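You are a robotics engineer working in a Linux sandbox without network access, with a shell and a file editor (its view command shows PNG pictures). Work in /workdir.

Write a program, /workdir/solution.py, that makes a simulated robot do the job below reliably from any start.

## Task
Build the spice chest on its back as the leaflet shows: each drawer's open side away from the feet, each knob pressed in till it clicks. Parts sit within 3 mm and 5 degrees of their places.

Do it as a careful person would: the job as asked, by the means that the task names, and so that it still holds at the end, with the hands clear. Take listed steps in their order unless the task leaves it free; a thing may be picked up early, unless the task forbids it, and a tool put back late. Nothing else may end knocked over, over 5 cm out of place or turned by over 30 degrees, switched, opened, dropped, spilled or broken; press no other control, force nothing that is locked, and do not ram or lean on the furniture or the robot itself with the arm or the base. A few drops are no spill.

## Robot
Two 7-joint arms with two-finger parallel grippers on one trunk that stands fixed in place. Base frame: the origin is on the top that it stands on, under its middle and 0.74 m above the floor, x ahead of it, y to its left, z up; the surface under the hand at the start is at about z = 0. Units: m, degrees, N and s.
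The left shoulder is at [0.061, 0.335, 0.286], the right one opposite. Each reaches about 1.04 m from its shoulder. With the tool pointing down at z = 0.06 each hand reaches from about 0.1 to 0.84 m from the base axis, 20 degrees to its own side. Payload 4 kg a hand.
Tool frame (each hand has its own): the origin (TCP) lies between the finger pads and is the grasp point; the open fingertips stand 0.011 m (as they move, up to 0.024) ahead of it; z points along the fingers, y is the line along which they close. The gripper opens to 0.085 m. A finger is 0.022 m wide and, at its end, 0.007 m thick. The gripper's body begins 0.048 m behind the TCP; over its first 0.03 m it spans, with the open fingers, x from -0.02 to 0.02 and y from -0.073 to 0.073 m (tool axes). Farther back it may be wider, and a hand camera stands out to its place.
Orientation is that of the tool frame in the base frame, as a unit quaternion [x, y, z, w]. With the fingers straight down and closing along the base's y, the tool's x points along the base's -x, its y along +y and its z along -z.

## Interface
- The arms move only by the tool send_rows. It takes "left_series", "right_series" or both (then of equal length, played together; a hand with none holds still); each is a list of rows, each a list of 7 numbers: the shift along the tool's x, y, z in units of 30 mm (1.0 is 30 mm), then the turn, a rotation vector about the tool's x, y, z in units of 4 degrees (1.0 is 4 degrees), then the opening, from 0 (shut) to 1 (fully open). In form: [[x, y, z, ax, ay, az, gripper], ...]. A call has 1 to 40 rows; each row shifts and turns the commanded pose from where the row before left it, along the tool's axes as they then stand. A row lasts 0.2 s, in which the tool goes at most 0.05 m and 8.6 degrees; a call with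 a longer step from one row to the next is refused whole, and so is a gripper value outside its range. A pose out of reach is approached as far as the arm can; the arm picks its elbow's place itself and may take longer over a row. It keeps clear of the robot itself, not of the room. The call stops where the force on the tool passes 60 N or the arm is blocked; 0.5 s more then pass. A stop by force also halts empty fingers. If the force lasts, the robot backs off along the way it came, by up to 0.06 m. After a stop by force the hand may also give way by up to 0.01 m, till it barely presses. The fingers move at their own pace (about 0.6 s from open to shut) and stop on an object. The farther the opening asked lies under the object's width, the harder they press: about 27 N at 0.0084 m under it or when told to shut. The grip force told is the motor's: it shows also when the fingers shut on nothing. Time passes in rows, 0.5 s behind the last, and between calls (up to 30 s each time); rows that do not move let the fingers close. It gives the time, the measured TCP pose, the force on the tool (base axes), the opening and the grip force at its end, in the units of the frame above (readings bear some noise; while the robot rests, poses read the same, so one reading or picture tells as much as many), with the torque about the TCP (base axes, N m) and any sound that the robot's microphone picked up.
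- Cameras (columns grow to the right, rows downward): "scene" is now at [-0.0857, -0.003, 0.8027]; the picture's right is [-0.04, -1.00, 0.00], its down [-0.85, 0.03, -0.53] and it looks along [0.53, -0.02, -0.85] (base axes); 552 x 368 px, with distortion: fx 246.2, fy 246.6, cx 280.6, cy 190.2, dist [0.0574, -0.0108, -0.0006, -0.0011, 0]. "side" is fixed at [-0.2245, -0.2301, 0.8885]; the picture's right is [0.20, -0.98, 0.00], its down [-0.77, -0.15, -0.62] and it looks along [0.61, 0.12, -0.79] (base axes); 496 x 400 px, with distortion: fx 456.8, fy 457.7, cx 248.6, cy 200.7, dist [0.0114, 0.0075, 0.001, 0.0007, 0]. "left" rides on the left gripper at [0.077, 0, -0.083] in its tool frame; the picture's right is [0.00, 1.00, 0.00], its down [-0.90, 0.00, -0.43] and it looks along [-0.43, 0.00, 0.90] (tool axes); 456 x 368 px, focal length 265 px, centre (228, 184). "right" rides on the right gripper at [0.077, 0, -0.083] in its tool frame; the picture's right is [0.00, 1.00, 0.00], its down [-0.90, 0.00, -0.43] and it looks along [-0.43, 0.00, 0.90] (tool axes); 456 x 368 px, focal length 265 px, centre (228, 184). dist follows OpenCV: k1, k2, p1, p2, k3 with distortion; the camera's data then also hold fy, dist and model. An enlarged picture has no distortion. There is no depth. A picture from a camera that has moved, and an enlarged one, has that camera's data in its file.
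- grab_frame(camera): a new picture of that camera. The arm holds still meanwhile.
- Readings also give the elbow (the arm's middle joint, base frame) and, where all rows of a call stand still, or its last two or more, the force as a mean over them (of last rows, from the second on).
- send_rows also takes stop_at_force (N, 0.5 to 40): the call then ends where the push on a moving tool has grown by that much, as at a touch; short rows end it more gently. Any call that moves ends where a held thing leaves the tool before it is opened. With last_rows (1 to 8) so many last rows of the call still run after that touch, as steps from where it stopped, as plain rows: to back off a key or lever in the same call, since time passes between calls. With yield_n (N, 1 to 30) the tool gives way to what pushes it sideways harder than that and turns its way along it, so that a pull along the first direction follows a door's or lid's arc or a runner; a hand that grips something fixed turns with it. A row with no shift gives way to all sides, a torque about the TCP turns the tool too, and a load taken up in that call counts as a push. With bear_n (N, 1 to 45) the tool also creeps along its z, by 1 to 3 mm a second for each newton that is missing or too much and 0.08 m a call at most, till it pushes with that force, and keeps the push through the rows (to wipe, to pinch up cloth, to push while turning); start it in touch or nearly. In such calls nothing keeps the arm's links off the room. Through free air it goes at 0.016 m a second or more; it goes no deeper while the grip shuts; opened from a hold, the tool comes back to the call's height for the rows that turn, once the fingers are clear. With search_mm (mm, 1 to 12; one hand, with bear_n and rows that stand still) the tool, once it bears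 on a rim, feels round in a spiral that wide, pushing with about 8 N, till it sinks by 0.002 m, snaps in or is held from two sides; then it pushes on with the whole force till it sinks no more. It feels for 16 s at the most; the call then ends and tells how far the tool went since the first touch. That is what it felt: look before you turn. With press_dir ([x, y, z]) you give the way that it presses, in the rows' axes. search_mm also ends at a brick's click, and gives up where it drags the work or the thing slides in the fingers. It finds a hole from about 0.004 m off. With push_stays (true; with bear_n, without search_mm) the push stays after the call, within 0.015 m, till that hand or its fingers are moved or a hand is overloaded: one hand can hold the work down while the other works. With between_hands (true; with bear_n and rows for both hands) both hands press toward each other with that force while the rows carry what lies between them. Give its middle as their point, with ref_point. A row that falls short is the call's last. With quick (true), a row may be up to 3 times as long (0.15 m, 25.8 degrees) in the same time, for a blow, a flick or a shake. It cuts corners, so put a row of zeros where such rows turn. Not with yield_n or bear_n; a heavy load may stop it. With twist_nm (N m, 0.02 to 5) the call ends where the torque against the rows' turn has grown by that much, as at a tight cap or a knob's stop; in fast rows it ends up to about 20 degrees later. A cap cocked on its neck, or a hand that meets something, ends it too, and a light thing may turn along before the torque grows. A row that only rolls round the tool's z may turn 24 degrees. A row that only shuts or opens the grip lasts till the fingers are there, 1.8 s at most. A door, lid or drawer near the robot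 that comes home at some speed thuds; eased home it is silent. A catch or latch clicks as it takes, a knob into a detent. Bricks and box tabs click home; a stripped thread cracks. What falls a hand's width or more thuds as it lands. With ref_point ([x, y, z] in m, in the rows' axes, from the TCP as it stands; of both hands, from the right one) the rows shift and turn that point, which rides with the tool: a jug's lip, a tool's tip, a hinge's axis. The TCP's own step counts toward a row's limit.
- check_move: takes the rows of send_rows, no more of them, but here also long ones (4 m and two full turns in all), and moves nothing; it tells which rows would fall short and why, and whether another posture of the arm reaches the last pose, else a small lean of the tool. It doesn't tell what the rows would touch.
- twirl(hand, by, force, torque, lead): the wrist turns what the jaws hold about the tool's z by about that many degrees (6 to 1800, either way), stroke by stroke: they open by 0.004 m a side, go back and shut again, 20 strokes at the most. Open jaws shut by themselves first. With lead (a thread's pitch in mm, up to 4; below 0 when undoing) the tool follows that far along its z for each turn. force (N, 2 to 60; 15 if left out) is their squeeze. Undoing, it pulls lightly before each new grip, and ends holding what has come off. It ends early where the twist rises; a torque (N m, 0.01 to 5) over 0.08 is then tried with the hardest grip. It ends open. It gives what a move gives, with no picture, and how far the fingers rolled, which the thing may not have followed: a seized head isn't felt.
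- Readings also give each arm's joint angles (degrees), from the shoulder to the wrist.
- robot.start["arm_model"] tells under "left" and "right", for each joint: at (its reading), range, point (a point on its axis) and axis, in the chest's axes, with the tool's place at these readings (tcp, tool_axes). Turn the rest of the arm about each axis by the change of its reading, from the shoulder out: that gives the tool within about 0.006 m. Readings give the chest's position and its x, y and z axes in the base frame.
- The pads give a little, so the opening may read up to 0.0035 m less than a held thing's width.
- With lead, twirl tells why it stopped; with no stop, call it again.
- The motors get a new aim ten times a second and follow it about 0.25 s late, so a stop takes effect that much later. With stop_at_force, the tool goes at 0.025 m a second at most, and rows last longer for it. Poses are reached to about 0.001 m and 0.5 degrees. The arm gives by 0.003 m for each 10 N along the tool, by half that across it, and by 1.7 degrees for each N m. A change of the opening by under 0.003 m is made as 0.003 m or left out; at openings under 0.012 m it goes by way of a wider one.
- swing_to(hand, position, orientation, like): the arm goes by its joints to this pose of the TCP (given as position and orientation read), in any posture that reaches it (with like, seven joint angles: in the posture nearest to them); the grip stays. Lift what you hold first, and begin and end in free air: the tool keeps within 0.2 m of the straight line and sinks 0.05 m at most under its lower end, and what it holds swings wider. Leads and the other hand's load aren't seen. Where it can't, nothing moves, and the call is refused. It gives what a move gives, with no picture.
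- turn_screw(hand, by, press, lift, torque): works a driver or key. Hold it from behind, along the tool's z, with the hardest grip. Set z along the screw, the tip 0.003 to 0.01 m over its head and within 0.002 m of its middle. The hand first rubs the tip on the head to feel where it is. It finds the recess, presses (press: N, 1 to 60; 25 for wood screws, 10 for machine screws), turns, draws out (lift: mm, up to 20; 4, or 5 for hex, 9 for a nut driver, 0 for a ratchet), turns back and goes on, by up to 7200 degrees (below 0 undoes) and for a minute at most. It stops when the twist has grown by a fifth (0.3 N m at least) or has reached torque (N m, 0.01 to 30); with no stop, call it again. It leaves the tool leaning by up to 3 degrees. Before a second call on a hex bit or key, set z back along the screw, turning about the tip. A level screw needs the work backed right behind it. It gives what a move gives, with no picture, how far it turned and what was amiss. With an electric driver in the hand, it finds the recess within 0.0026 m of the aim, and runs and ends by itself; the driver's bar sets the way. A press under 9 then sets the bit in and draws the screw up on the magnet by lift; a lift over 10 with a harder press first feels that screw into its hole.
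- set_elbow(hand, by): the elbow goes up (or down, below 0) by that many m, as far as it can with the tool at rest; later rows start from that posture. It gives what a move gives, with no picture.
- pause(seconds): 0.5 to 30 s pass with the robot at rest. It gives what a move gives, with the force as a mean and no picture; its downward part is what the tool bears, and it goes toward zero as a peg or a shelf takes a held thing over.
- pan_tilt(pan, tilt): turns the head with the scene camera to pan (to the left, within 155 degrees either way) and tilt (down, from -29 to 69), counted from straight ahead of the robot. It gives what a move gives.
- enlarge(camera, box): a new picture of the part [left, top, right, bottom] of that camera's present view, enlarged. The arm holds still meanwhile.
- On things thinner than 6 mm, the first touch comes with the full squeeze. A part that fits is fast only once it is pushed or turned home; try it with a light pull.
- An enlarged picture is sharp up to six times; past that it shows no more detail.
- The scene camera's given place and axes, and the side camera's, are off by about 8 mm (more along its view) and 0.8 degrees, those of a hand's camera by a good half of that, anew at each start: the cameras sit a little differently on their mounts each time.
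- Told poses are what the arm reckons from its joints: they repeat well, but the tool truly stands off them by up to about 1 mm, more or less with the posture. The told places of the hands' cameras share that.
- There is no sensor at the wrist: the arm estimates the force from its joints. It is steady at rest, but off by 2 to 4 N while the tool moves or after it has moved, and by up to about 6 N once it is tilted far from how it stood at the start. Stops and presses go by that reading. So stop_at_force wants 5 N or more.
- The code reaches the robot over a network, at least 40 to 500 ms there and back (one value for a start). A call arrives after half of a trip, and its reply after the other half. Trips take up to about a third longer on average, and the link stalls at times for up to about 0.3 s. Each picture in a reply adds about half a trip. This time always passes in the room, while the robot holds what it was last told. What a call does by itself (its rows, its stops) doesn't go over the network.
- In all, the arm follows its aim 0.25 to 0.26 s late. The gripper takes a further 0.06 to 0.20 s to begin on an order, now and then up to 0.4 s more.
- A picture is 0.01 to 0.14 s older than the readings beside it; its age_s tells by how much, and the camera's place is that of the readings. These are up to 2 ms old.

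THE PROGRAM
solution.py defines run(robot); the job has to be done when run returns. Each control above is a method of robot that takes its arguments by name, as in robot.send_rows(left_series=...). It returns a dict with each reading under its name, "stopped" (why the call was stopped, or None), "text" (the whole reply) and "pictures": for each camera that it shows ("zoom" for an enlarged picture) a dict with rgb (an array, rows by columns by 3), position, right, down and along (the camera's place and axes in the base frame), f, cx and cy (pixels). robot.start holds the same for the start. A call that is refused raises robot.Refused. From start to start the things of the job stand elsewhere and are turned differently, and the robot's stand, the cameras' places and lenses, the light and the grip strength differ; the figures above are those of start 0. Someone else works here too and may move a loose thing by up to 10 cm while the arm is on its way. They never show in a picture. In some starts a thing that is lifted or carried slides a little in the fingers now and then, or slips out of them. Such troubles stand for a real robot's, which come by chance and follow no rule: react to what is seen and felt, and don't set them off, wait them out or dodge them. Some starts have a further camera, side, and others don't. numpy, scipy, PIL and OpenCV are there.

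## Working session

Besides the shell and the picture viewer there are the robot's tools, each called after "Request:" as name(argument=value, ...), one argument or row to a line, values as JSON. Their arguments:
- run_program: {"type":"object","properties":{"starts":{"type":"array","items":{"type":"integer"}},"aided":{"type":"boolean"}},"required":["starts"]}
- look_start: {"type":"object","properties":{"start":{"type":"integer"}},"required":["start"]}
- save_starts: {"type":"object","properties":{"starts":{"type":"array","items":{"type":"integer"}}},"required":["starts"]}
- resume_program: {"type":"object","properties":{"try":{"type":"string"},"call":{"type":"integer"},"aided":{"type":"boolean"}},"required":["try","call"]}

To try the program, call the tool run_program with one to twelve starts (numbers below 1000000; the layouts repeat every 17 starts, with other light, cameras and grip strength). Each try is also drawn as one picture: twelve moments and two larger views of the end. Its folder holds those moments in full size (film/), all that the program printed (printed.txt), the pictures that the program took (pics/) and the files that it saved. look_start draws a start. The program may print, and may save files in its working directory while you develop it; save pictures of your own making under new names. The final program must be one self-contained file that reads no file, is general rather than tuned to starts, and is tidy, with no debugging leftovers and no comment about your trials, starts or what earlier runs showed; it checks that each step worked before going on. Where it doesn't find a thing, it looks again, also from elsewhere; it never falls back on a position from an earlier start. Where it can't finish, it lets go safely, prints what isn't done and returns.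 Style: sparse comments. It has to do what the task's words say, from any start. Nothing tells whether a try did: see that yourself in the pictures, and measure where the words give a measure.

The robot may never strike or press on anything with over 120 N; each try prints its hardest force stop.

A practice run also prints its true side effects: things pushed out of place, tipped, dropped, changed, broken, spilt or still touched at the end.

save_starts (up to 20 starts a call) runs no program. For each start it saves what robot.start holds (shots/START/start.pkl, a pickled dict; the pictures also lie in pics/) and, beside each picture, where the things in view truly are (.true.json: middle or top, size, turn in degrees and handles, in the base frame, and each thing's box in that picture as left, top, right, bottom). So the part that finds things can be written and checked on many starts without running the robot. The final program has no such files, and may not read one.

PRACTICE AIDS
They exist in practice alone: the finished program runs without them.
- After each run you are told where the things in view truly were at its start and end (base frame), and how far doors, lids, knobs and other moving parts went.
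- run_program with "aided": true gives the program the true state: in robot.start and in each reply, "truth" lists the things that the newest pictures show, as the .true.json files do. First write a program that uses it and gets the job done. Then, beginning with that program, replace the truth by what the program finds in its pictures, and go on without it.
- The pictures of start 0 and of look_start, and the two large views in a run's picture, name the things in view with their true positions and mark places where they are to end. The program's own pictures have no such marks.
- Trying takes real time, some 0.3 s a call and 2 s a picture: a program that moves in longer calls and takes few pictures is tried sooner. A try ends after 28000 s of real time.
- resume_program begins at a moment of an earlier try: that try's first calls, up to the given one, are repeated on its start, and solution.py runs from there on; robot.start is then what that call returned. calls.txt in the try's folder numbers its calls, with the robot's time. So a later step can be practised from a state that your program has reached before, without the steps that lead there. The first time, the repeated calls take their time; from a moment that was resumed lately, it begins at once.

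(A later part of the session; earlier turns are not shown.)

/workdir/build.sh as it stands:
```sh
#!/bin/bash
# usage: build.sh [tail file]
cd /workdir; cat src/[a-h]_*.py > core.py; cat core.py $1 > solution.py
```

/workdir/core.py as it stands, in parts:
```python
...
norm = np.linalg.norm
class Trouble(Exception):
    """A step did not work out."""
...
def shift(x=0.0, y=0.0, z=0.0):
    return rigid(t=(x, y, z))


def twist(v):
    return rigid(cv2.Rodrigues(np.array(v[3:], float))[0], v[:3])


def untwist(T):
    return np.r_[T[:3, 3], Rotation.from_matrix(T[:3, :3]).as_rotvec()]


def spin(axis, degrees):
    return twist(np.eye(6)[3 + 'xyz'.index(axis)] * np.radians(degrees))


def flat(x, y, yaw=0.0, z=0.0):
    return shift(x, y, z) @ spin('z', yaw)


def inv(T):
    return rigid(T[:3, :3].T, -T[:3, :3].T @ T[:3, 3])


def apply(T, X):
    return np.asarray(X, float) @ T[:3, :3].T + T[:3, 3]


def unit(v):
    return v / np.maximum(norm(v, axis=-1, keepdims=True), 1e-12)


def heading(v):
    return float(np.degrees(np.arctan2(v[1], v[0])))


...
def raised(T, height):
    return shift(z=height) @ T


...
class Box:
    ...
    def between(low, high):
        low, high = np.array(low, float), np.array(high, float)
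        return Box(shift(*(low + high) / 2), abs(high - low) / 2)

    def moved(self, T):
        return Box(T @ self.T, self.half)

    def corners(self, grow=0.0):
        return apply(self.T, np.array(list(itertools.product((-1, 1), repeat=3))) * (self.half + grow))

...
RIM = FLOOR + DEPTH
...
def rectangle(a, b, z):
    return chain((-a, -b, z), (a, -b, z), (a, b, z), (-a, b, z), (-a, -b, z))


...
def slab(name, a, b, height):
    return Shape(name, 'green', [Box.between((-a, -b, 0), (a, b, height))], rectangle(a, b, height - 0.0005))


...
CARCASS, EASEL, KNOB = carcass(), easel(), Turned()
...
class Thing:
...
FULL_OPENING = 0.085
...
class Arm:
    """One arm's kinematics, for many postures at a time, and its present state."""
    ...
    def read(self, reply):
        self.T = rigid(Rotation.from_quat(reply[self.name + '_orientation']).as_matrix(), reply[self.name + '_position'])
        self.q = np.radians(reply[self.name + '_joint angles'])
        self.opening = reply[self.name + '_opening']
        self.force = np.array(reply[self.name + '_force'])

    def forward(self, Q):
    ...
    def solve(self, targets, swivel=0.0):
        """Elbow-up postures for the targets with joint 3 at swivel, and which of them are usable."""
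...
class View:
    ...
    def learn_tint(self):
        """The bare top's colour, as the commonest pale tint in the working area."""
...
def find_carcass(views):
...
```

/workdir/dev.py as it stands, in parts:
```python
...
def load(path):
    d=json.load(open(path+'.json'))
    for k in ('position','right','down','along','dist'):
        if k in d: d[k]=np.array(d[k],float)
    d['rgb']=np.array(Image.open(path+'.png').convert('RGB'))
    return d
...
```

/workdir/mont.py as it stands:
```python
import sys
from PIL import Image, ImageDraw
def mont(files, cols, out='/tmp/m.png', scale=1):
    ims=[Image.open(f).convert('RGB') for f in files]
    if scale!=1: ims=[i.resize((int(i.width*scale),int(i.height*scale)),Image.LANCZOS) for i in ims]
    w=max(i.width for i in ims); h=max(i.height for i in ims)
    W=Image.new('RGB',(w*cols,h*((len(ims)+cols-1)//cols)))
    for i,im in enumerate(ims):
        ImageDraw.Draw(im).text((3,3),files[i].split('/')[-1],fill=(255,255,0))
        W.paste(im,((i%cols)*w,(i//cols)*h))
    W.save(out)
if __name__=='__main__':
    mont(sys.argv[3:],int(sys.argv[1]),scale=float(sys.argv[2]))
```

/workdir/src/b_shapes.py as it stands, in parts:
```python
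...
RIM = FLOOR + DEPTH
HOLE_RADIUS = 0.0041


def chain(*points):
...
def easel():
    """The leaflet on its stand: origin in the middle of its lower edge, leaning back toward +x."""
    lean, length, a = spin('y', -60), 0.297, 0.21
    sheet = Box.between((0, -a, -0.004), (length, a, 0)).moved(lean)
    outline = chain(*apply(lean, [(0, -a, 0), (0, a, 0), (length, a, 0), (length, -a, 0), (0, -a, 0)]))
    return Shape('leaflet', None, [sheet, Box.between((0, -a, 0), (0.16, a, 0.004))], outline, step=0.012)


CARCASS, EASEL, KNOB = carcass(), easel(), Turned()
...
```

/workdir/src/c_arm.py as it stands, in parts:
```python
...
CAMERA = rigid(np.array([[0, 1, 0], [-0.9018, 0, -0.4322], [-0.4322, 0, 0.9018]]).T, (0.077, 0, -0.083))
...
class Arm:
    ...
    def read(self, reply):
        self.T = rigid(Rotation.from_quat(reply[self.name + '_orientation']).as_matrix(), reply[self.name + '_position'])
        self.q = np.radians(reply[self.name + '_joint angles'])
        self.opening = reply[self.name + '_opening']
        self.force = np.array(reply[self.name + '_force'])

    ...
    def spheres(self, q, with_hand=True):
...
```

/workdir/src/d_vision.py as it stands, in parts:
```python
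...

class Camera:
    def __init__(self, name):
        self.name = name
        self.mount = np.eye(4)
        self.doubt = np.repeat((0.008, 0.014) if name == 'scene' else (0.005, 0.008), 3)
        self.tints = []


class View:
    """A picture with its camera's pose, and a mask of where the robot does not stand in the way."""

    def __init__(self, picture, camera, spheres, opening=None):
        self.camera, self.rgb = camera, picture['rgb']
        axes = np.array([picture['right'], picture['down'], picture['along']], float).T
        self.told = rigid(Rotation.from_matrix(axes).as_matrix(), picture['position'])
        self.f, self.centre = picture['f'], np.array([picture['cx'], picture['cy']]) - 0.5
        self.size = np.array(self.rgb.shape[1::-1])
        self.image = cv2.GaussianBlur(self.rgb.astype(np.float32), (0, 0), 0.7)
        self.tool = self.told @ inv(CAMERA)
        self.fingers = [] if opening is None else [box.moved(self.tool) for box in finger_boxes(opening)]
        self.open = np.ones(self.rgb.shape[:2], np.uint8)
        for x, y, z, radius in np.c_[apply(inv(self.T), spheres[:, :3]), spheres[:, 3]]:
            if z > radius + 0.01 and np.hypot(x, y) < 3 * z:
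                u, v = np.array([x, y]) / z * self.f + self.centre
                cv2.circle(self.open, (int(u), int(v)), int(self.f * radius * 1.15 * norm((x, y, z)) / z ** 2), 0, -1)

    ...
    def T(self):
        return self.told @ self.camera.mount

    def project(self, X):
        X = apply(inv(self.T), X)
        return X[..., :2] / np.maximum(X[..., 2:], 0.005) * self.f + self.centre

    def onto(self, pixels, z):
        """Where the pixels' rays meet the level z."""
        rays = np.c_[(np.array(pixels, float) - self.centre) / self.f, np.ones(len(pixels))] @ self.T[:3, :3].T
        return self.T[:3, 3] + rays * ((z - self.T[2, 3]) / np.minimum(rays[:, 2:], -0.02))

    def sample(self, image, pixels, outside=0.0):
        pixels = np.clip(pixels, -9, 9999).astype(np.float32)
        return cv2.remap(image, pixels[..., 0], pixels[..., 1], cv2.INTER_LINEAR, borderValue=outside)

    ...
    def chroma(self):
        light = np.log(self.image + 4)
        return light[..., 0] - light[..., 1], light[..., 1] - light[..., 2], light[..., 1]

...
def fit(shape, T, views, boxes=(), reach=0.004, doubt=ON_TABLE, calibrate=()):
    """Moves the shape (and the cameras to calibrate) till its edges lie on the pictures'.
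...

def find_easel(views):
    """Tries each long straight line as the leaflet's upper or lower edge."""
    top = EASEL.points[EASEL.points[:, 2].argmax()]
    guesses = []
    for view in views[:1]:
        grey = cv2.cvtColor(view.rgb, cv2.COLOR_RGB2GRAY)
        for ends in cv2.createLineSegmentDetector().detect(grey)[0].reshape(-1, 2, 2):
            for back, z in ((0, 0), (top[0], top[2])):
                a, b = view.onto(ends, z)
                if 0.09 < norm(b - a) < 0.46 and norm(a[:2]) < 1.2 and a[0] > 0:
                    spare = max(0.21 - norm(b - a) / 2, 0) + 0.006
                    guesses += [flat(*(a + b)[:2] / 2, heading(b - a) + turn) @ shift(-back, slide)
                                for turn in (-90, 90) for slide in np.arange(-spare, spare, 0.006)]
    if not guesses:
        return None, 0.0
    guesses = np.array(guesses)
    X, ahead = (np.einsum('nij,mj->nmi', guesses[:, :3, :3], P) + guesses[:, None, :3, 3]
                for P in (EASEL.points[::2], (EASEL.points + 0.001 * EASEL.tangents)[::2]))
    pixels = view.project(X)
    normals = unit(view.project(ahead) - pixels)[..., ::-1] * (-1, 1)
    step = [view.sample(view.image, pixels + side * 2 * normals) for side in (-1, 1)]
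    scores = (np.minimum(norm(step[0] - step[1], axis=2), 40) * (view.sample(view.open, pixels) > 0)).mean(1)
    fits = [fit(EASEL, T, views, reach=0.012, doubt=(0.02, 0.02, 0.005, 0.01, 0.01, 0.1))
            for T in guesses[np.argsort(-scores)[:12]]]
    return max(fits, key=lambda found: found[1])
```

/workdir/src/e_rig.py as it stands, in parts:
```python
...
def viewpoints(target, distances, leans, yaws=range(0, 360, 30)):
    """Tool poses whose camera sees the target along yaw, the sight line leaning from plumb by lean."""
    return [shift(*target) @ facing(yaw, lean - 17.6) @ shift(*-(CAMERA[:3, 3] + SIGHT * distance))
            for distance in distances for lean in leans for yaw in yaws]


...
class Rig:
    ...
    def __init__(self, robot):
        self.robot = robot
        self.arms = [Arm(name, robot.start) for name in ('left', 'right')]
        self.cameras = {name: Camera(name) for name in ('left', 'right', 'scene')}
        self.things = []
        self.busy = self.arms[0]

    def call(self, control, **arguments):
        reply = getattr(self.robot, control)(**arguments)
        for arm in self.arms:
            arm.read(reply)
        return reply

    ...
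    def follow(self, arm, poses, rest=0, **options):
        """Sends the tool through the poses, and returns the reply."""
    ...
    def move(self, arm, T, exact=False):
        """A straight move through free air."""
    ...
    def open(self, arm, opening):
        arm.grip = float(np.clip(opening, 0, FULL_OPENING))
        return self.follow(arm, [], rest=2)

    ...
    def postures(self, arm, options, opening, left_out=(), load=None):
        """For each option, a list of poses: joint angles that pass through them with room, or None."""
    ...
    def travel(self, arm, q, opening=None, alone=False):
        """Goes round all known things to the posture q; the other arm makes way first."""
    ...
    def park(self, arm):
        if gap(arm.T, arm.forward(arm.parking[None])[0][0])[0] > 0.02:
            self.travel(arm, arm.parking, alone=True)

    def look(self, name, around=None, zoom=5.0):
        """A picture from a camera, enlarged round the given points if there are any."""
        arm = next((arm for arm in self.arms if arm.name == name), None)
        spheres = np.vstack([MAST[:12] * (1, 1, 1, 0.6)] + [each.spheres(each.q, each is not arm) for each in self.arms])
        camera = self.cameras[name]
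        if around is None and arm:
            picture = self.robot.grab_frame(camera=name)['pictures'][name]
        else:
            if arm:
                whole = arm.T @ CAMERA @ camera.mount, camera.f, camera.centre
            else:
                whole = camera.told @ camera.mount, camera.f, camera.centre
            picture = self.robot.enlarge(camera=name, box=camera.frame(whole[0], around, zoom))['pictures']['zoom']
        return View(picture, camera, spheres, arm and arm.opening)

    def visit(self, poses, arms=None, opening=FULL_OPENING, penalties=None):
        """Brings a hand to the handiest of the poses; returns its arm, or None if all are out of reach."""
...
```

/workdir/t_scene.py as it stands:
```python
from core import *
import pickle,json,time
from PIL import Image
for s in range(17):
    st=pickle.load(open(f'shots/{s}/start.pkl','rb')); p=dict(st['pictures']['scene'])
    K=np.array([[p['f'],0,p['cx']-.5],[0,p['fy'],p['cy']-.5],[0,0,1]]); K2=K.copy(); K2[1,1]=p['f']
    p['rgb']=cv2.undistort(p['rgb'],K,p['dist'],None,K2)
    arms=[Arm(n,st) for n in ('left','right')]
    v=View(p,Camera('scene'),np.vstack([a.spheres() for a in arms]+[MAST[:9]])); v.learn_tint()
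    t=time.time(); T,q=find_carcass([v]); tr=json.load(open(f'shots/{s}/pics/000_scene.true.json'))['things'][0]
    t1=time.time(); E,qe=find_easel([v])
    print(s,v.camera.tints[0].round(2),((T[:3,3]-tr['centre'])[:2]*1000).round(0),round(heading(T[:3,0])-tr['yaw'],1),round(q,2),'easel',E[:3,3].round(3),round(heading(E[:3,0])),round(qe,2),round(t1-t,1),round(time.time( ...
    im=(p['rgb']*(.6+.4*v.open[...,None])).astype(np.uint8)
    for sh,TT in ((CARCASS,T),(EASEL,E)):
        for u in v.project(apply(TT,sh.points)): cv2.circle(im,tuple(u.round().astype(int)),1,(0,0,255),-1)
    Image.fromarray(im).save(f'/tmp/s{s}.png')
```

```bash
cd /workdir && python3 - <<'E'
s=open('src/d_vision.py').read()
old=s[s.index("class Camera:"):s.index("class View:")]
new='''class Camera:
    def __init__(self, name, picture):
        self.name, self.f = name, picture['f']
        self.centre, self.size = np.array([picture['cx'], picture['cy']]), np.array(picture['rgb'].shape[1::-1])
        self.told, self.mount = None, np.eye(4)
        self.doubt = np.repeat((0.008, 0.014) if name == 'scene' else (0.005, 0.008), 3)
        self.tints = []

    def frame(self, points, zoom):
        """The part of the picture to enlarge so as to show the points."""
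        if points is None:
            return [0, 0, *self.size.tolist()]
        X = apply(inv(self.told @ self.mount), points)
        pixels = np.clip(X[:, :2] / np.maximum(X[:, 2:], 0.01) * self.f + self.centre, 0, self.size)
        size = self.size * np.clip(((np.ptp(pixels, axis=0) + 12) / self.size).max(), 1 / zoom, 1)
        corner = np.clip((pixels.min(0) + pixels.max(0) - size) / 2, 0, self.size - size)
        return np.r_[corner, corner + size].round().astype(int).tolist()


'''
s=s.replace(old,new)
s=s.replace("        self.f, self.centre = picture['f'], np.array([picture['cx'], picture['cy']]) - 0.5\n","        camera.told = self.told\n        self.f, self.centre = picture['f'], np.array([picture['cx'], picture['cy']]) - 0.5\n")
old=s[s.index("def find_easel(views):"):]
new='''def find_easel(view):
    """Tries each long straight line as the leaflet's upper or lower edge; print has to fill the sheet."""
    top = EASEL.points[EASEL.points[:, 2].argmax()]
    grey = cv2.cvtColor(view.rgb, cv2.COLOR_RGB2GRAY)
    guesses = []
    for ends in cv2.createLineSegmentDetector().detect(grey)[0].reshape(-1, 2, 2):
        for back, z in ((0, 0), (top[0], top[2])):
            a, b = view.onto(ends, z)
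            if 0.07 < norm(b - a) < 0.46 and norm(a[:2]) < 1.1 and a[0] > 0:
                spare = max(0.21 - norm(b - a) / 2, 0) + 0.006
                guesses += [flat(*(a + b)[:2] / 2, heading(b - a) + turn) @ shift(-back, slide)
                            for turn in (-90, 90) for slide in np.arange(-spare, spare, 0.006)]
    guesses = [T for T in guesses if unit(apply(inv(T @ LEAN), view.T[:3, 3]) - (0.15, 0, 0))[2] > 0.35]
    ink = (grey < 0.75 * cv2.morphologyEx(grey, cv2.MORPH_CLOSE, np.ones((25, 25)))).astype(np.float32)
    ink = cv2.GaussianBlur(ink, (0, 0), 0.03 * view.f)
    inner = apply(LEAN, list(itertools.product((0.06, 0.15, 0.24), (-0.15, -0.05, 0.05, 0.15), (0,))))

    def merit(poses):
        poses = np.array(poses)
        pixels, ahead, middle = (view.project(np.einsum('nij,mj->nmi', poses[:, :3, :3], X) + poses[:, None, :3, 3])
                                 for X in (EASEL.points, EASEL.points + 0.001 * EASEL.tangents, inner))
        normals = unit(ahead - pixels)[..., ::-1] * (-1, 1)
        near, far = ([view.sample(view.image, pixels + side * reach * normals) for side in (-1, 1)] for reach in (1.5, 4))
        edge = np.minimum(norm(near[0] - near[1], axis=2), norm(far[0] - far[1], axis=2))
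        edge = np.minimum(edge / 30, 1) * (view.sample(view.open, pixels) > 0)
        return edge.mean(1) * np.minimum(view.sample(ink, middle) / 0.08, 1).mean(1) ** 2

    if not guesses:
        return None, 0.0
    fits = [fit(EASEL, guesses[i], [view], reach=0.012, doubt=(0.02, 0.02, 0.005, 0.01, 0.01, 0.1))[0]
            for i in np.argsort(-merit(guesses))[:12]]
    return fits[merit(fits).argmax()], merit(fits).max()
'''
s=s.replace(old,new)
open('src/d_vision.py','w').write(s)
s=open('src/b_shapes.py').read()
s=s.replace("lean, length, a = spin('y', -60), 0.297, 0.21","length, a = 0.297, 0.21").replace(".moved(lean)",".moved(LEAN)").replace("apply(lean,","apply(LEAN,")
s=s.replace("HOLE_RADIUS = 0.0041\n","HOLE_RADIUS = 0.0041\nLEAN = spin('y', -60)\n")
open('src/b_shapes.py','w').write(s)
s=open('src/e_rig.py').read()
s=s.replace("Camera(name) for name","Camera(name, robot.start['pictures'][name]) for name")
old=s[s.index("            if arm:\n                whole"):s.index("        return View(picture")]
s=s.replace(old,'''            camera.told = arm.T @ CAMERA if arm else camera.told
            picture = self.robot.enlarge(camera=name, box=camera.frame(around, zoom))['pictures']['zoom']
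''')
open('src/e_rig.py','w').write(s)
s=open('t_scene.py').read()
s=s.replace("Camera('scene')","Camera('scene',p)").replace("a.spheres()","a.spheres(a.q)").replace("find_easel([v])","find_easel(v)").replace("MAST[:9]","MAST[:12]*(1,1,1,.6)")
open('t_scene.py','w').write(s)
E
./build.sh /dev/null && python3 t_scene.py && python3 mont.py 5 0.7 /tmp/s{0,1,2,3,4,5,6,7,8,9,10,11,12,13,14,15,16}.png
```

```text
0 [-0.08 -0.01] [  6. -13.] -0.2 0.95 easel [ 0.381 -0.07  -0.   ] 86 0.81 0.3 1.6
1 [-0.08 -0.03] [ 13. -11.] -0.4 0.89 easel [0.412 0.088 0.001] -90 0.74 0.3 1.4
2 [-0.06 -0.03] [-10. -15.] 0.0 0.99 easel [0.521 0.225 0.005] 1 0.68 0.2 1.2
3 [-0.01  0.05] [  3. -12.] -1.0 0.99 easel [ 0.411  0.17  -0.   ] 109 0.75 0.2 1.4
4 [-0.04  0.01] [-0. 17.] 0.1 0.95 easel [ 0.519  0.315 -0.003] 5 0.7 0.2 1.1
5 [-0.02  0.01] [6. 3.] 0.9 0.98 easel [0.535 0.26  0.001] 3 0.82 0.2 1.2
6 [-0.08  0.02] [ 7. -2.] -0.5 0.99 easel [ 0.489  0.035 -0.001] -3 0.8 0.2 1.1
7 [-0.1  -0.02] [ -1. -10.] 0.8 0.98 easel [0.524 0.002 0.005] -2 0.76 0.2 1.2
8 [-0.02  0.08] [ 6. -0.] 0.1 0.96 easel [0.962 0.019 0.004] 1 0.69 0.2 1.3
9 [-0.04  0.01] [-0.  2.] 0.3 0.97 easel [0.575 0.188 0.001] 96 0.74 0.3 1.3
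10 [-0.02  0.02] [-15.   3.] 1.0 0.99 easel [0.475 0.246 0.012] -5 0.86 0.3 1.1
11 [-0.09 -0.01] [  7. -15.] -0.6 0.94 easel [ 0.304 -0.001  0.001] -88 0.82 0.3 1.4
12 [-0.03  0.02] [-3. -4.] -0.1 1.0 easel [0.484 0.24  0.002] 0 0.78 0.3 1.3
13 [-0.08 -0.  ] [13.  4.] 1.0 0.98 easel [ 0.2    0.136 -0.001] 1 0.72 0.2 1.2
14 [-0.03 -0.04] [-19.  -7.] 0.1 0.98 easel [ 0.532  0.23  -0.002] 1 0.72 0.2 1.1
15 [-0.11 -0.02] [-12.  -3.] 0.1 0.98 easel [0.534 0.221 0.   ] 1 0.72 0.2 1.2
16 [-0.1  -0.08] [-13.  -6.] 0.0 0.96 easel [0.398 0.184 0.   ] 111 0.74 0.2 1.1
```

View /tmp/m.png

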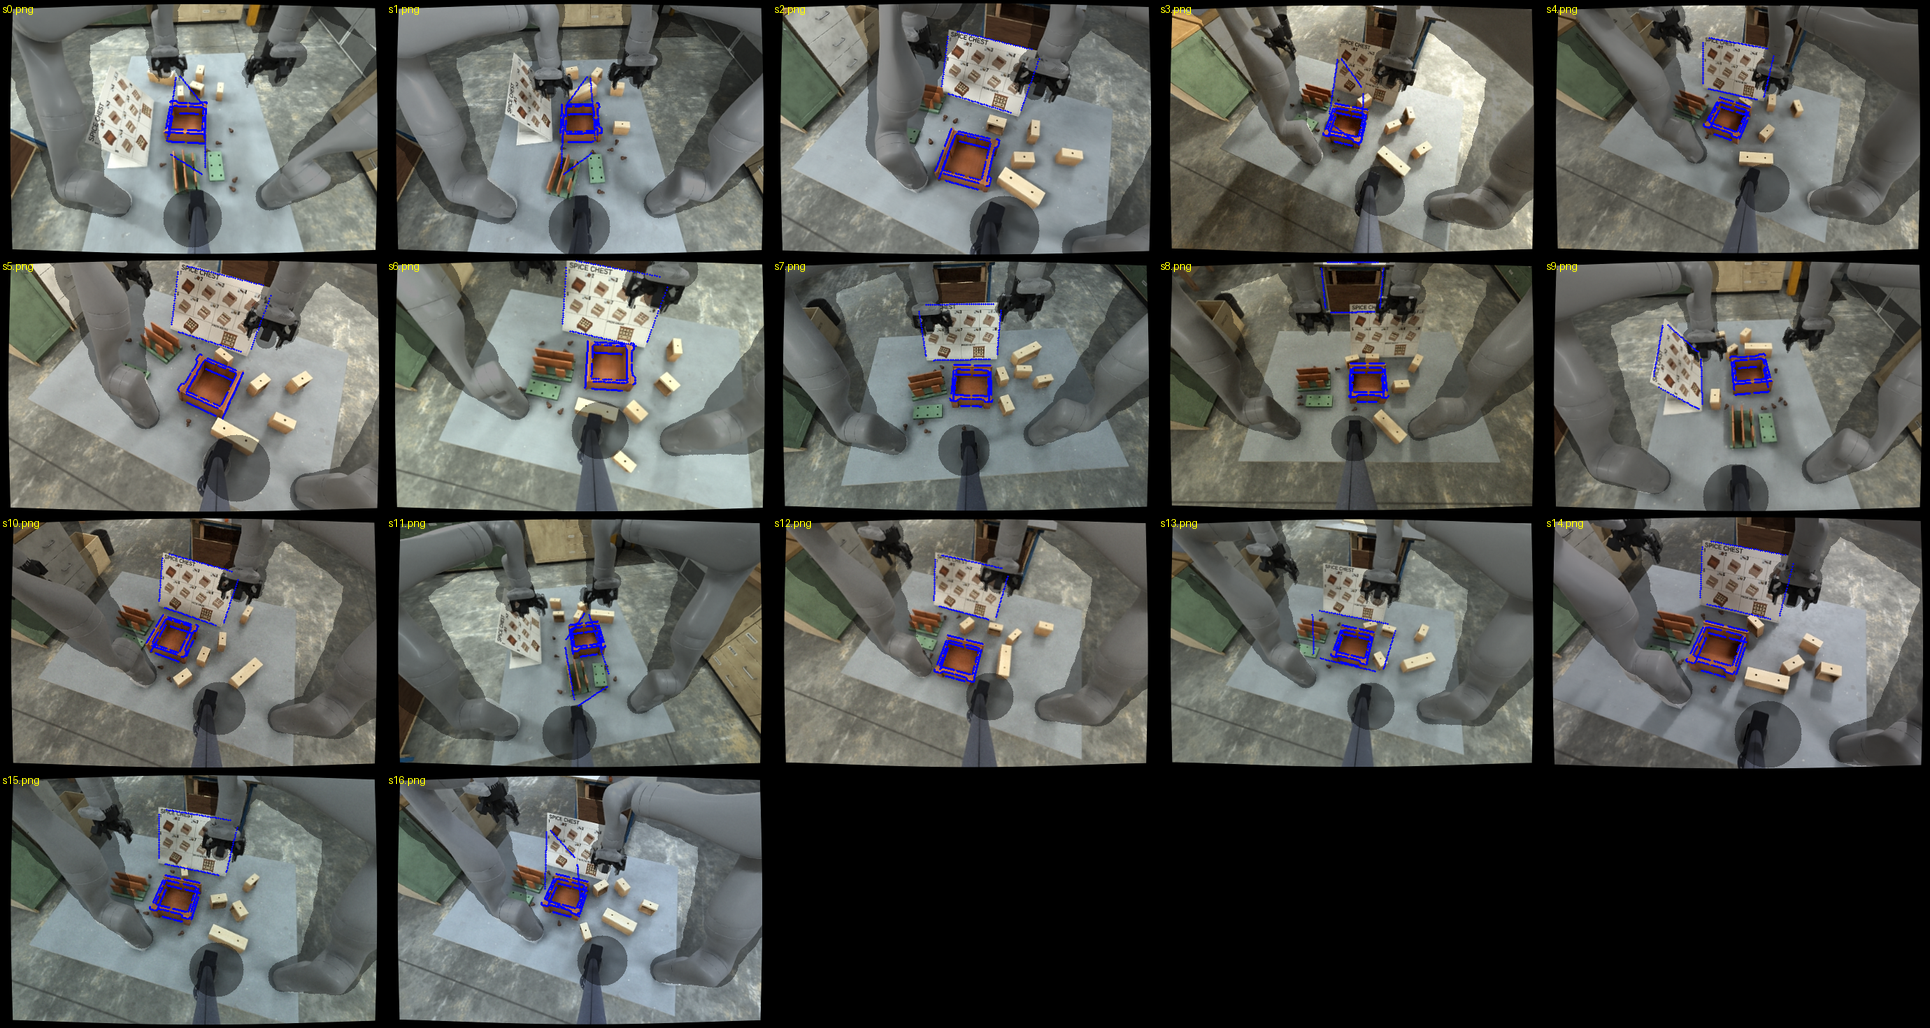

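```bash
cd /workdir && cat > /tmp/e.py <<'E'
import sys; sys.path.insert(0,'/workdir')
from core import *
import pickle
from PIL import Image
ims=[]
for s,(x,y,h) in {5:(.535,.26,3),6:(.489,.035,-3),7:(.524,.002,-2),14:(.532,.23,1),12:(.484,.24,0),15:(.534,.221,1),10:(.475,.246,-5),9:(.575,.188,96),2:(.521,.225,1)}.items():
    st=pickle.load(open(f'shots/{s}/start.pkl','rb')); p=dict(st['pictures']['scene'])
    K=np.array([[p['f'],0,p['cx']-.5],[0,p['fy'],p['cy']-.5],[0,0,1]]); K2=K.copy(); K2[1,1]=p['f']
    p['rgb']=cv2.undistort(p['rgb'],K,p['dist'],None,K2)
    v=View(p,Camera('scene',p),np.zeros((0,4)))
    Y,X=np.meshgrid(np.arange(.25,-.25,-.001),np.arange(.34,-.04,-.001))
    im=v.sample(p['rgb'],v.project(apply(flat(x,y,h)@LEAN,np.dstack([X,Y,0*X]))))
    cv2.rectangle(im,(40,43),(460,340),(0,0,255),1)
    Image.fromarray(im).save(f'/tmp/r{len(ims)}.png'); ims.append(im)
E
python3 /tmp/e.py && python3 mont.py 3 1 /tmp/r[0-8].png
```

```text
(no output)
```

View /tmp/m.png

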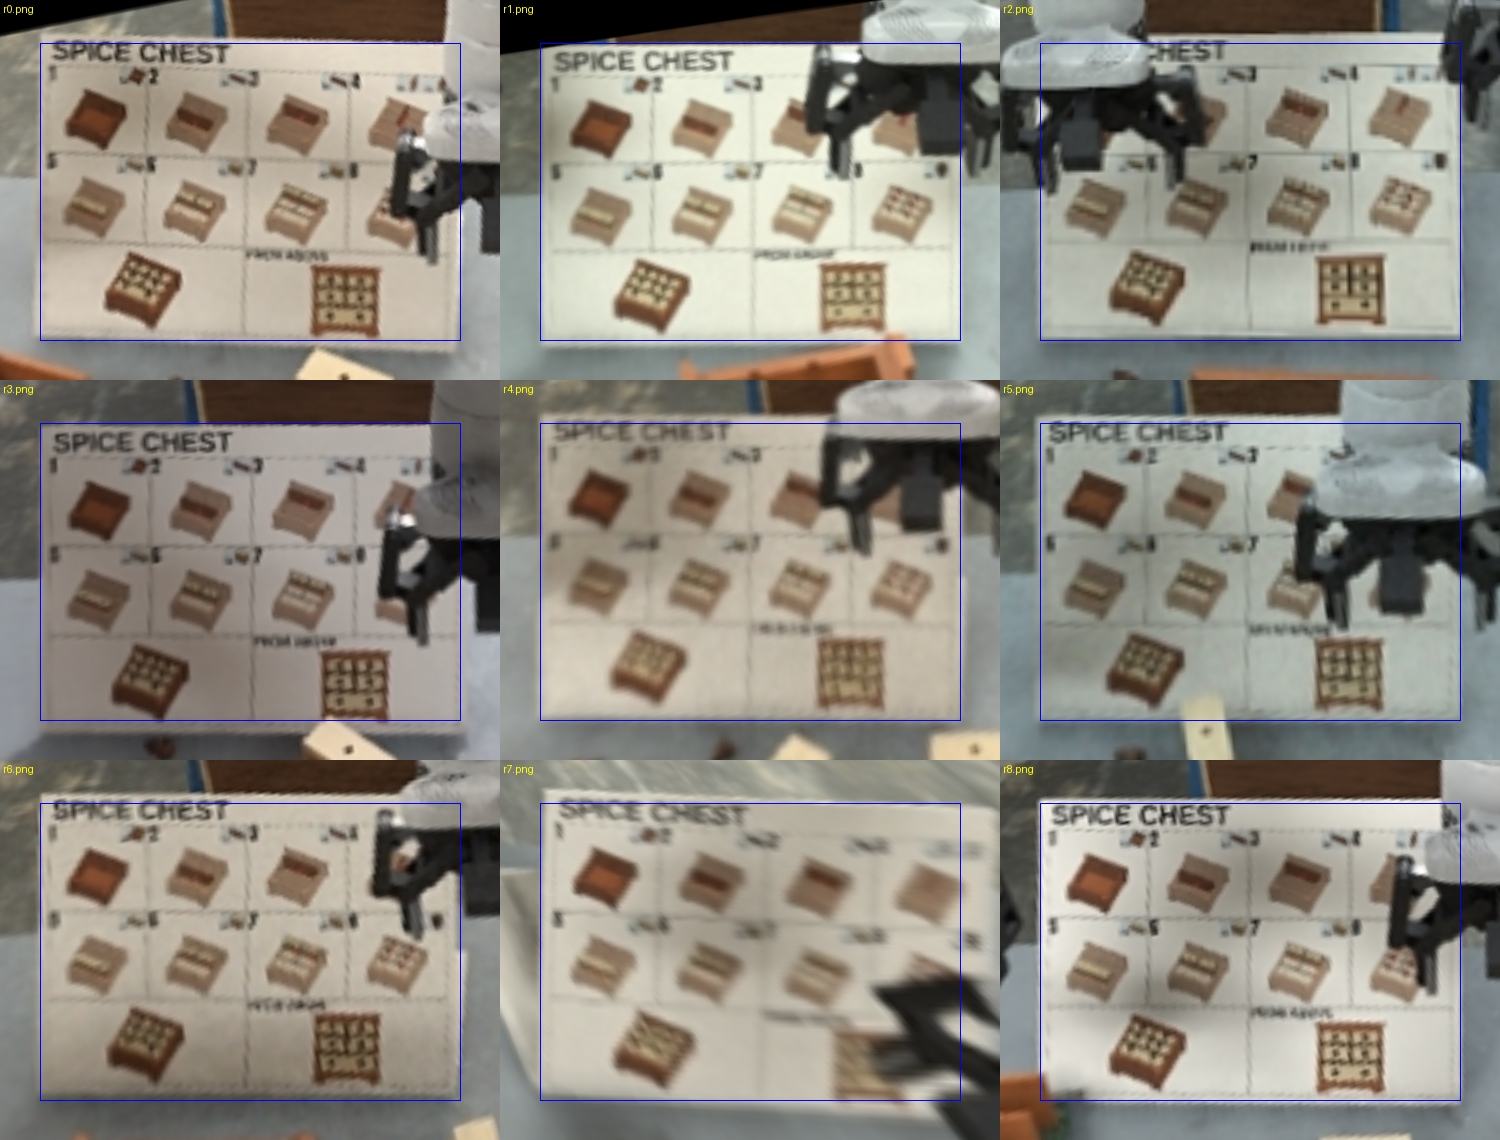

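```bash
cd /workdir && python3 - <<'E'
s=open('src/d_vision.py').read()
old=s[s.index("def find_easel(view):"):]
new='''def find_easel(view):
    """Searches for the pose at which the leaflet's ten drawings stand out from the paper beside them."""
    drawings = list(itertools.product((0.128, 0.218), (-0.15, -0.05, 0.05, 0.15))) + [(0.046, -0.1), (0.046, 0.1)]
    probes = apply(LEAN, [(x, y + aside, 0) for aside in (0, -0.05, 0.05) for x, y in drawings])
    red, yellow, _ = view.chroma()
    warmth = cv2.GaussianBlur(red + yellow, (0, 0), 0.008 * view.f)
    spots = np.stack(np.meshgrid(np.arange(0.1, 0.9, 0.012), np.arange(-0.6, 0.7, 0.012), 0), -1).reshape(-1, 3)
    best = (0.0, None)
    for yaw in range(-120, 121, 3):
        pixels = view.project(spots[:, None] + apply(spin('z', yaw), probes))
        on, left, right = view.sample(warmth, pixels).reshape(len(spots), 3, -1).swapaxes(0, 1)
        scores = np.clip((on - np.maximum(left, right)) / 0.2, -1, 1).mean(1)
        if scores.max() > best[0]:
            best = (scores.max(), flat(*spots[scores.argmax(), :2], yaw))
    if best[0] < 0.4:
        return None, best[0]
    return fit(EASEL, best[1], [view], reach=0.008, doubt=(0.006, 0.006, 0.003, 0.005, 0.005, 0.02))[0], best[0]
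'''
s=s.replace(old,new)
open('src/d_vision.py','w').write(s)
s=open('src/b_shapes.py').read()
s=s.replace("length, a = 0.297, 0.21","length, a = 0.302, 0.212")
open('src/b_shapes.py','w').write(s)
E
./build.sh /dev/null && python3 t_scene.py && python3 mont.py 5 0.7 /tmp/s{0,1,2,3,4,5,6,7,8,9,10,11,12,13,14,15,16}.png
```

```text
0 [-0.08 -0.01] [  6. -13.] -0.2 0.95 easel [ 0.459  0.238 -0.001] 91 0.98 0.3 1.0
1 [-0.08 -0.03] [ 13. -11.] -0.4 0.89 easel [ 0.588  0.159 -0.   ] 94 0.75 0.3 1.0
2 [-0.06 -0.03] [-10. -15.] 0.0 0.99 easel [0.515 0.227 0.004] 1 0.98 0.3 1.0
3 [-0.01  0.05] [  3. -12.] -1.0 0.99 easel [0.54  0.219 0.   ] 0 0.82 0.3 1.1
4 [-0.04  0.01] [-0. 17.] 0.1 0.95 easel [ 0.527  0.312 -0.001] 6 0.95 0.3 1.2
5 [-0.02  0.01] [6. 3.] 0.9 0.98 easel [0.529 0.261 0.001] 2 1.0 0.3 1.2
6 [-0.08  0.02] [ 7. -2.] -0.5 0.99 easel [0.477 0.035 0.   ] -5 1.0 0.3 1.1
7 [-0.1  -0.02] [ -1. -10.] 0.8 0.98 easel [ 0.532 -0.006 -0.   ] 3 0.93 0.3 1.1
8 [-0.02  0.08] [ 6. -0.] 0.1 0.96 easel [ 0.535 -0.18  -0.   ] -2 1.0 0.3 1.1
9 [-0.04  0.01] [-0.  2.] 0.3 0.97 easel [ 0.584  0.191 -0.002] 94 0.88 0.3 1.0
10 [-0.02  0.02] [-15.   3.] 1.0 0.99 easel [ 0.488  0.244 -0.002] -3 0.99 0.3 1.1
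11 [-0.09 -0.01] [  7. -15.] -0.6 0.94 easel [0.588 0.162 0.002] 91 0.79 0.4 1.1
12 [-0.03  0.02] [-3. -4.] -0.1 1.0 easel [0.485 0.244 0.002] -2 0.98 0.3 1.3
13 [-0.08 -0.  ] [13.  4.] 1.0 0.98 easel [ 0.557  0.196 -0.   ] 2 0.82 0.3 1.1
14 [-0.03 -0.04] [-19.  -7.] 0.1 0.98 easel [ 0.522  0.226 -0.002] 1 0.92 0.3 1.2
15 [-0.11 -0.02] [-12.  -3.] 0.1 0.98 easel [0.523 0.225 0.   ] -1 0.75 0.3 1.1
16 [-0.1  -0.08] [-13.  -6.] 0.0 0.96 easel [0.506 0.242 0.   ] -3 0.76 0.3 1.2
```

View /tmp/m.png

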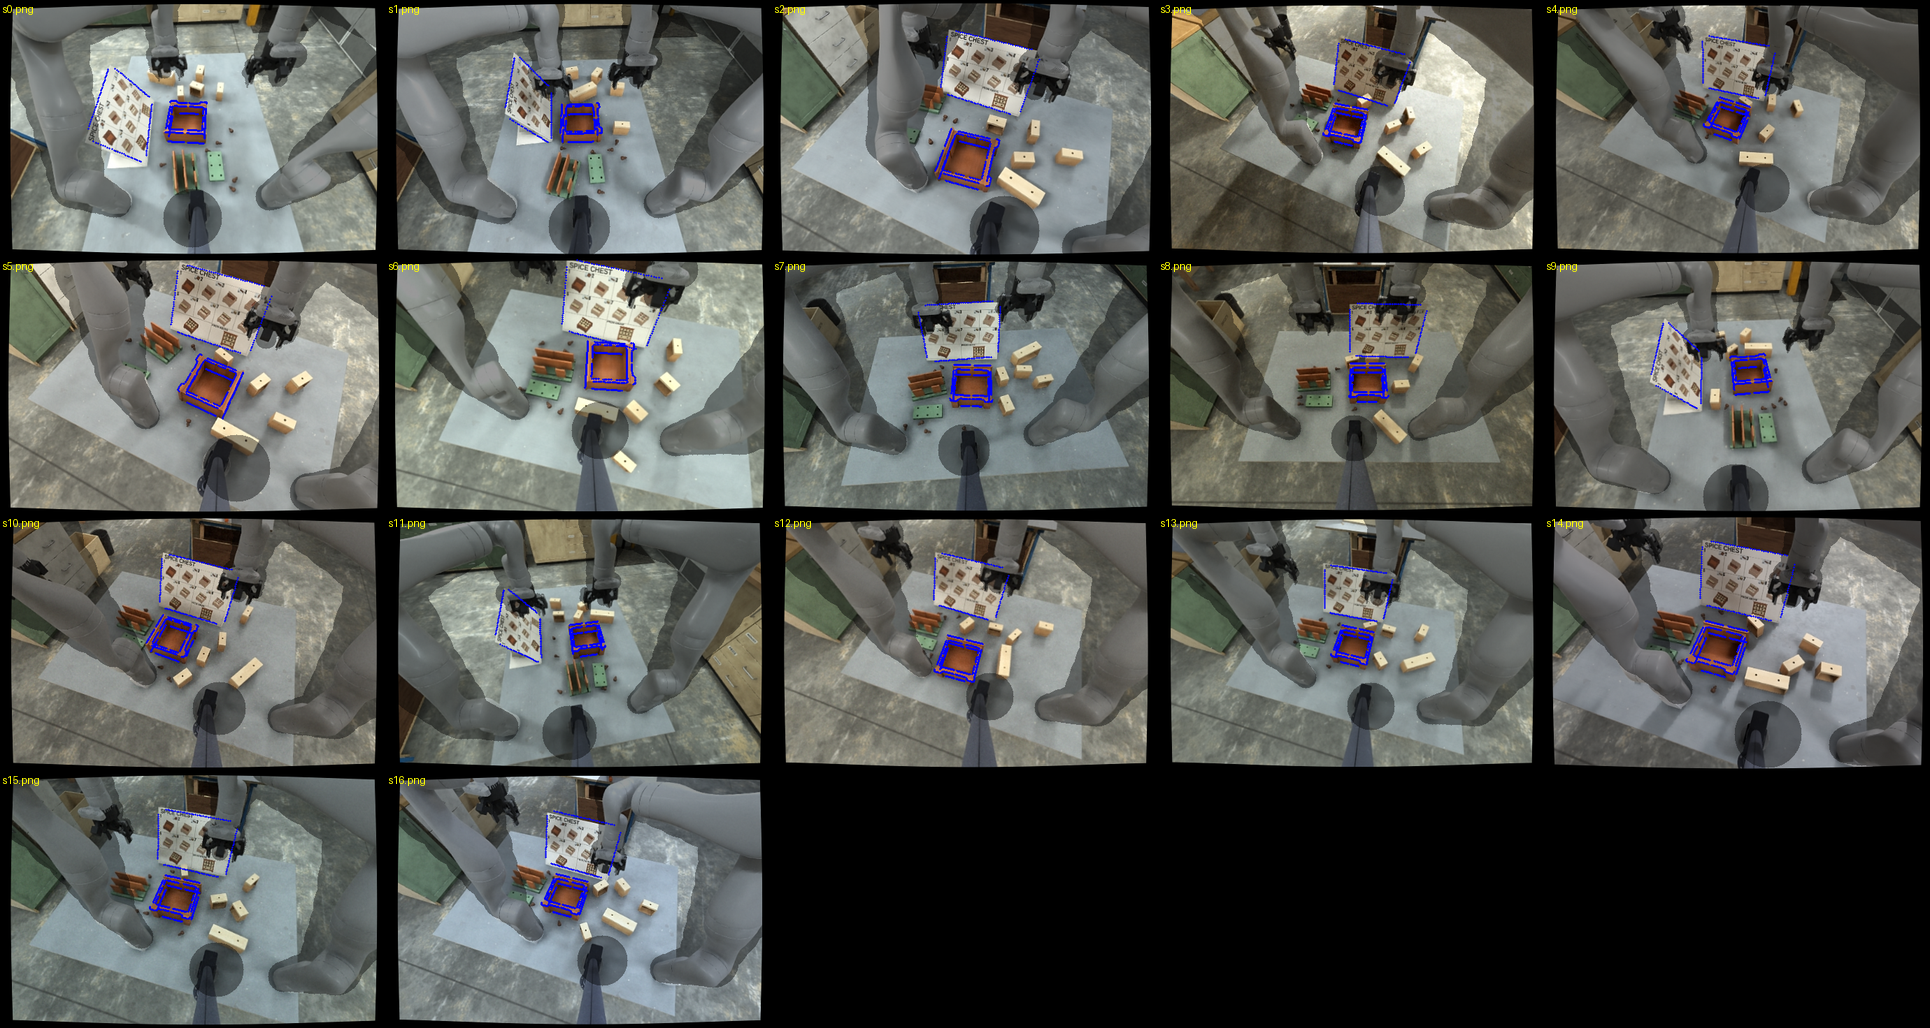

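```bash
cd /workdir && cat > src/g_survey.py <<'E'


# ---------------------------------------------------------------- finding the kit

QUARTERS = [Box.between((x0, y0, 0), (x1, y1, 0.09)).corners()
            for x0, x1 in ((0.03, 0.45), (0.4, 0.95)) for y0, y1 in ((-0.45, 0.12), (0.06, 0.66))]


def anything(height):
    return Thing(slab('anything', 0.52, 0.73, height), flat(0.62, 0.07))


class Surveyor(Rig):
    def overview(self):
        for arm in self.arms:
            self.park(arm)
        return [self.look('scene', corners) for corners in QUARTERS]

    def begin(self):
        """Finds the carcass and the leaflet, and learns how the cameras sit on their mounts."""
        for arm in self.arms:
            self.move(arm, raised(arm.T, max(0.36 - arm.T[2, 3], 0)))
        self.things = [anything(0.28)]
        for arm in self.arms:
            self.park(arm)
        pan = self.robot.start['head pan, tilt'][0]
        for aside, tilt in ((0, 56), (-15, 52), (15, 60)):
            self.call('pan_tilt', pan=pan + aside, tilt=tilt)
            self.call('pause', seconds=0.5)
            whole = self.look('scene')
            whole.learn_tint()
            easel, _ = find_easel(whole)
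            chest, share = find_carcass([whole])
            if easel is not None and share > 0.6:
                break
        else:
            raise Trouble('the carcass or the leaflet is not to be seen')
        self.easel, self.chest = Thing(EASEL, easel), Thing(CARCASS, chest)
        self.things = [self.easel, self.chest, anything(0.1)]
        views = [self.look('scene', CARCASS.bounds.moved(chest).corners(0.02))]
        survey = self.overview()
        for arm in self.arms[::-1]:
            views += self.circle(arm)
            for x, y in ((0.65, 0.13), (0.25, 0.15), (0.25, 0.45)) if arm.side > 0 else ((0.65, -0.12), (0.25, -0.2)):
                survey += self.overlook((x, y, 0), 0.45, [arm])
        self.calibrate(views)
        self.easel.T = fit(EASEL, self.easel.T, survey, reach=0.012, doubt=(0.01, 0.01, 0.001, 0.005, 0.005, 0.03))[0]
        return survey + views

    def circle(self, arm):
        """Pictures of the carcass with the hand turned four ways."""
        target = apply(self.chest.T, (0, 0, RIM))
        found = self.postures(arm, [[T] for T in viewpoints(target, [0.24], [0, 14], range(0, 360, 15))], FULL_OPENING)
        found = [Q[0] for Q in found if Q is not None]
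        views = []
        if found:
            rolls = [q[6] for q in found]
            low, high = sorted(np.clip(np.array([-1, 1]) * 2.4, min(rolls), max(rolls)), key=lambda a: abs(a - arm.q[6]))
            for roll in np.linspace(low, high, 4):
                self.travel(arm, min(found, key=lambda q: abs(q[6] - roll) + abs(q[2])))
                self.follow(arm, [], rest=1)
                views.append(self.look(arm.name, CARCASS.bounds.moved(self.chest.T).corners(0.02)))
        return views

    def overlook(self, target, distance, arms=None):
        poses = viewpoints(target, [distance], [0, 15, 30])
        arm = self.visit(poses, arms, penalties=np.repeat([0, 1, 2], len(poses) // 3))
        if arm is None:
            return []
        view = self.look(arm.name)
        view.learn_tint()
        return [view]

    def calibrate(self, views):
        cameras = list(self.cameras.values())
        for camera in cameras:
            own = [view for view in views if view.camera is camera]
            fit(CARCASS, self.chest.T, own, reach=0.012, doubt=(0.02, 0.02, 0.0002, 0.001, 0.001, 0.05), calibrate=[camera])
        for reach in (0.012, 0.004):
            self.chest.T, share = fit(CARCASS, self.chest.T, views, reach=reach, calibrate=cameras)
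        print('calibration', share, [(untwist(c.mount) * (1000, 1000, 1000, 57, 57, 57)).round(2) for c in cameras])
E
cat > rec.py <<'E'


import io, pickle, time, traceback
from PIL import Image
class Recorder:
    def __init__(s, robot):
        s._r = robot; s.log = []; s.start = robot.start; s.Refused = robot.Refused; s.truth = {}
        s.note(None, None, robot.start)
    def note(s, name, args, reply):
        d = dict(reply)
        if d.get('pictures'):
            d['pictures'] = {k: dict(p, rgb=cv2.imencode('.png', np.ascontiguousarray(p['rgb']))[1]) for k, p in d['pictures'].items()}
        s.log.append((name, args, d))
    def __getattr__(s, name):
        def f(**a):
            try:
                reply = getattr(s._r, name)(**a)
            except s.Refused as e:
                s.log.append((name, a, str(e))); print('REFUSED', name, str(e)[:200]); raise
            s.note(name, a, reply)
            return reply
        return f
    def save(s):
        pickle.dump(s.log, open('log.pkl', 'wb'))
E
cat > tail_collect.py <<'E'

import json
def run(robot):
    r = Recorder(robot); out = {}
    try:
        s = Surveyor(r)
        keep = []
        look = s.look
        def look2(name, around=None, zoom=5.0):
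            v = look(name, around, zoom); keep.append((tag[0], v)); return v
        s.look = look2; tag = ['survey']
        s.begin()
        truth = {}
        for _, _, d in r.log:
            if isinstance(d, dict):
                tr = d.get('truth', [])
                for t in (tr['things'] if isinstance(tr, dict) else tr):
                    truth[(t['name'], tuple(np.round(t['centre'], 2)))] = t
        truth = list(truth.values()); out['truth'] = truth
        for t in truth:
            c = t['centre']
            if t['name'].startswith('single'):
                for side in (90, -90):
                    tag[0] = 'rack'
                    arm = s.visit(viewpoints((c[0], c[1], 0.07), [0.2], [20], [t['yaw'] + side + d for d in (0, 25, -25)]), penalties=[0, 1, 1])
                    if arm: s.look(arm.name, Box(flat(c[0], c[1], t['yaw'], 0.05), (0.1, 0.06, 0.04)).corners())
        for t in sorted(truth, key=lambda t: -t['centre'][1]):
            c = t['centre']
            if 'drawer' in t['name']:
                for side in (90, -90):
                    tag[0] = 'drawer'
                    arm = s.visit(viewpoints((c[0], c[1], 0.05), [0.24], [35, 22], [t['yaw'] + side + d for d in (0, 30, -30)]), penalties=[0, 1, 1, 2, 3, 3])
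                    if arm: s.look(arm.name, Box(flat(c[0], c[1], t['yaw'], 0.04), np.array(t['size']) / 2).corners(0.01))
    except Exception:
        traceback.print_exc(file=__import__('sys').stdout)
    out['views'] = [(t, {k: (cv2.imencode('.png', np.ascontiguousarray(x))[1] if k in ('rgb', 'open') else x) for k, x in v.__dict__.items() if k not in ('image', 'camera', 'fingers')}, v.camera.name, [(b.T, b.half) for b in v.fingers]) for t, v in keep]
    out['cameras'] = {n: c.__dict__ for n, c in s.cameras.items()}
    out['easel'], out['chest'] = s.easel.T, s.chest.T
    pickle.dump(out, open('views.pkl', 'wb'))
    print('clock', [d['clock'] for _, _, d in r.log if isinstance(d, dict) and 'clock' in d][-1], 'calls', len(r.log))
E
cat > build.sh <<'E'
#!/bin/bash
cd /workdir; cat src/[a-h]_*.py > core.py; cat core.py "$@" > solution.py
E
./build.sh rec.py tail_collect.py; cat > mock.py <<'E'
"""Kinematic stand-in: follows rows with min-norm IK; no pictures."""
from core import *
import pickle
class Mock:
    class Refused(Exception): pass
    def __init__(s, start):
        s.start=pickle.load(open(f'/workdir/shots/{start}/start.pkl','rb')); s.arms={n:Arm(n,s.start) for n in ('left','right')}
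        for a in s.arms.values(): a.T=a.forward(a.q[None])[0][0]
        s.rows=0; s.swings=0
    def reply(s):
        d={'stopped':None,'text':''}
        for n,a in s.arms.items():
            d.update({n+'_position':a.T[:3,3],n+'_orientation':Rotation.from_matrix(a.T[:3,:3]).as_quat(),n+'_joint angles':np.degrees(a.q),n+'_opening':a.opening,n+'_force':[0,0,0]})
        return d
    def send_rows(s,**k):
        for n,a in s.arms.items():
            for r in k.get(n+'_series',[]):
                assert norm(r[:3])*.03<=.05 and norm(r[3:6])*4<=8.6
                a.T=a.T@twist(np.r_[np.array(r[:3])*.03,np.radians(np.array(r[3:6])*4)]); a.q=a.solve([a.T],seed=a.q)[0][0]; a.opening=r[6]*.085; s.rows+=1
        return s.reply()
    def swing_to(s,hand,position,orientation,like):
        s.arms[hand].q=np.radians(like); s.swings+=1; return s.reply()
    def pause(s,**k): return s.reply()
    pan_tilt=pause
E
cat > t_mock.py <<'E'
from mock import *
import json,time
for st in range(17):
    m=Mock(st); s=Surveyor(m); t=time.time()
    for arm in s.arms: s.move(arm, raised(arm.T, max(0.36 - arm.T[2, 3], 0)))
    s.things=[anything(0.28)]
    try:
        for arm in s.arms: s.park(arm)
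    except Trouble as e: print(e)
    print(st,m.rows,m.swings,np.degrees(s.arms[0].q).round(),np.degrees(s.arms[1].q).round(),round(time.time()-t,1))
E
python3 t_mock.py
```

```text
0 189 2 [ -83.   -0.    0.   95.   -0.   85. -177.] [ -83.   -0.    0.   95.   -0.   85. -177.] 0.3
1 172 2 [ -83.   -0.    0.   95.    0.   85. -177.] [ -83.   -0.    0.   95.    0.   85. -177.] 0.3
2 117 1 [  18.    6.  111.   97.   -6.   86. -166.] [ -83.   -0.    0.   95.    0.   85. -177.] 0.3
3 117 2 [ -83.   -0.    0.   95.   -0.   85. -177.] [ -83.   -0.    0.   95.    0.   85. -177.] 0.2
4 112 2 [ -83.   -0.    0.   95.   -0.   85. -177.] [ -83.   -0.    0.   95.   -0.   85. -177.] 0.2
5 118 2 [ -83.   -0.    0.   95.   -0.   85. -177.] [ -83.   -0.    0.   95.    0.   85. -177.] 0.3
6 168 1 [ -85.   -0.   -2.   95.   -0.   85. -177.] [ -83.   -0.    0.   95.    0.   85. -177.] 0.4
7 188 2 [ -83.   -0.    0.   95.    0.   85. -177.] [ -83.   -0.    0.   95.   -0.   85. -177.] 0.3
8 194 2 [ -83.   -0.    0.   95.   -0.   85. -177.] [ -83.   -0.    0.   95.    0.   85. -177.] 0.2
9 194 1 [ -83.   -0.    0.   95.    0.   85. -177.] [ -86.   -0.   -3.   95.    0.   85. -177.] 0.4
10 112 1 [ -97.    0.  -14.   95.    0.   85. -177.] [ -83.   -0.    0.   95.    0.   85. -177.] 0.2
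11 187 2 [ -83.   -0.    0.   95.    0.   85. -177.] [ -83.   -0.    0.   95.    0.   85. -177.] 0.2
12 109 2 [ -83.   -0.    0.   95.    0.   85. -177.] [ -83.   -0.    0.   95.    0.   85. -177.] 0.2
13 110 2 [ -83.   -0.    0.   95.    0.   85. -177.] [ -83.   -0.    0.   95.    0.   85. -177.] 0.2
14 113 2 [ -83.   -0.    0.   95.    0.   85. -177.] [ -83.   -0.    0.   95.    0.   85. -177.] 0.2
15 113 2 [ -83.   -0.    0.   95.    0.   85. -177.] [ -83.   -0.    0.   95.    0.   85. -177.] 0.2
16 115 2 [ -83.   -0.    0.   95.    0.   85. -177.] [ -83.   -0.    0.   95.    0.   85. -177.] 0.2
```

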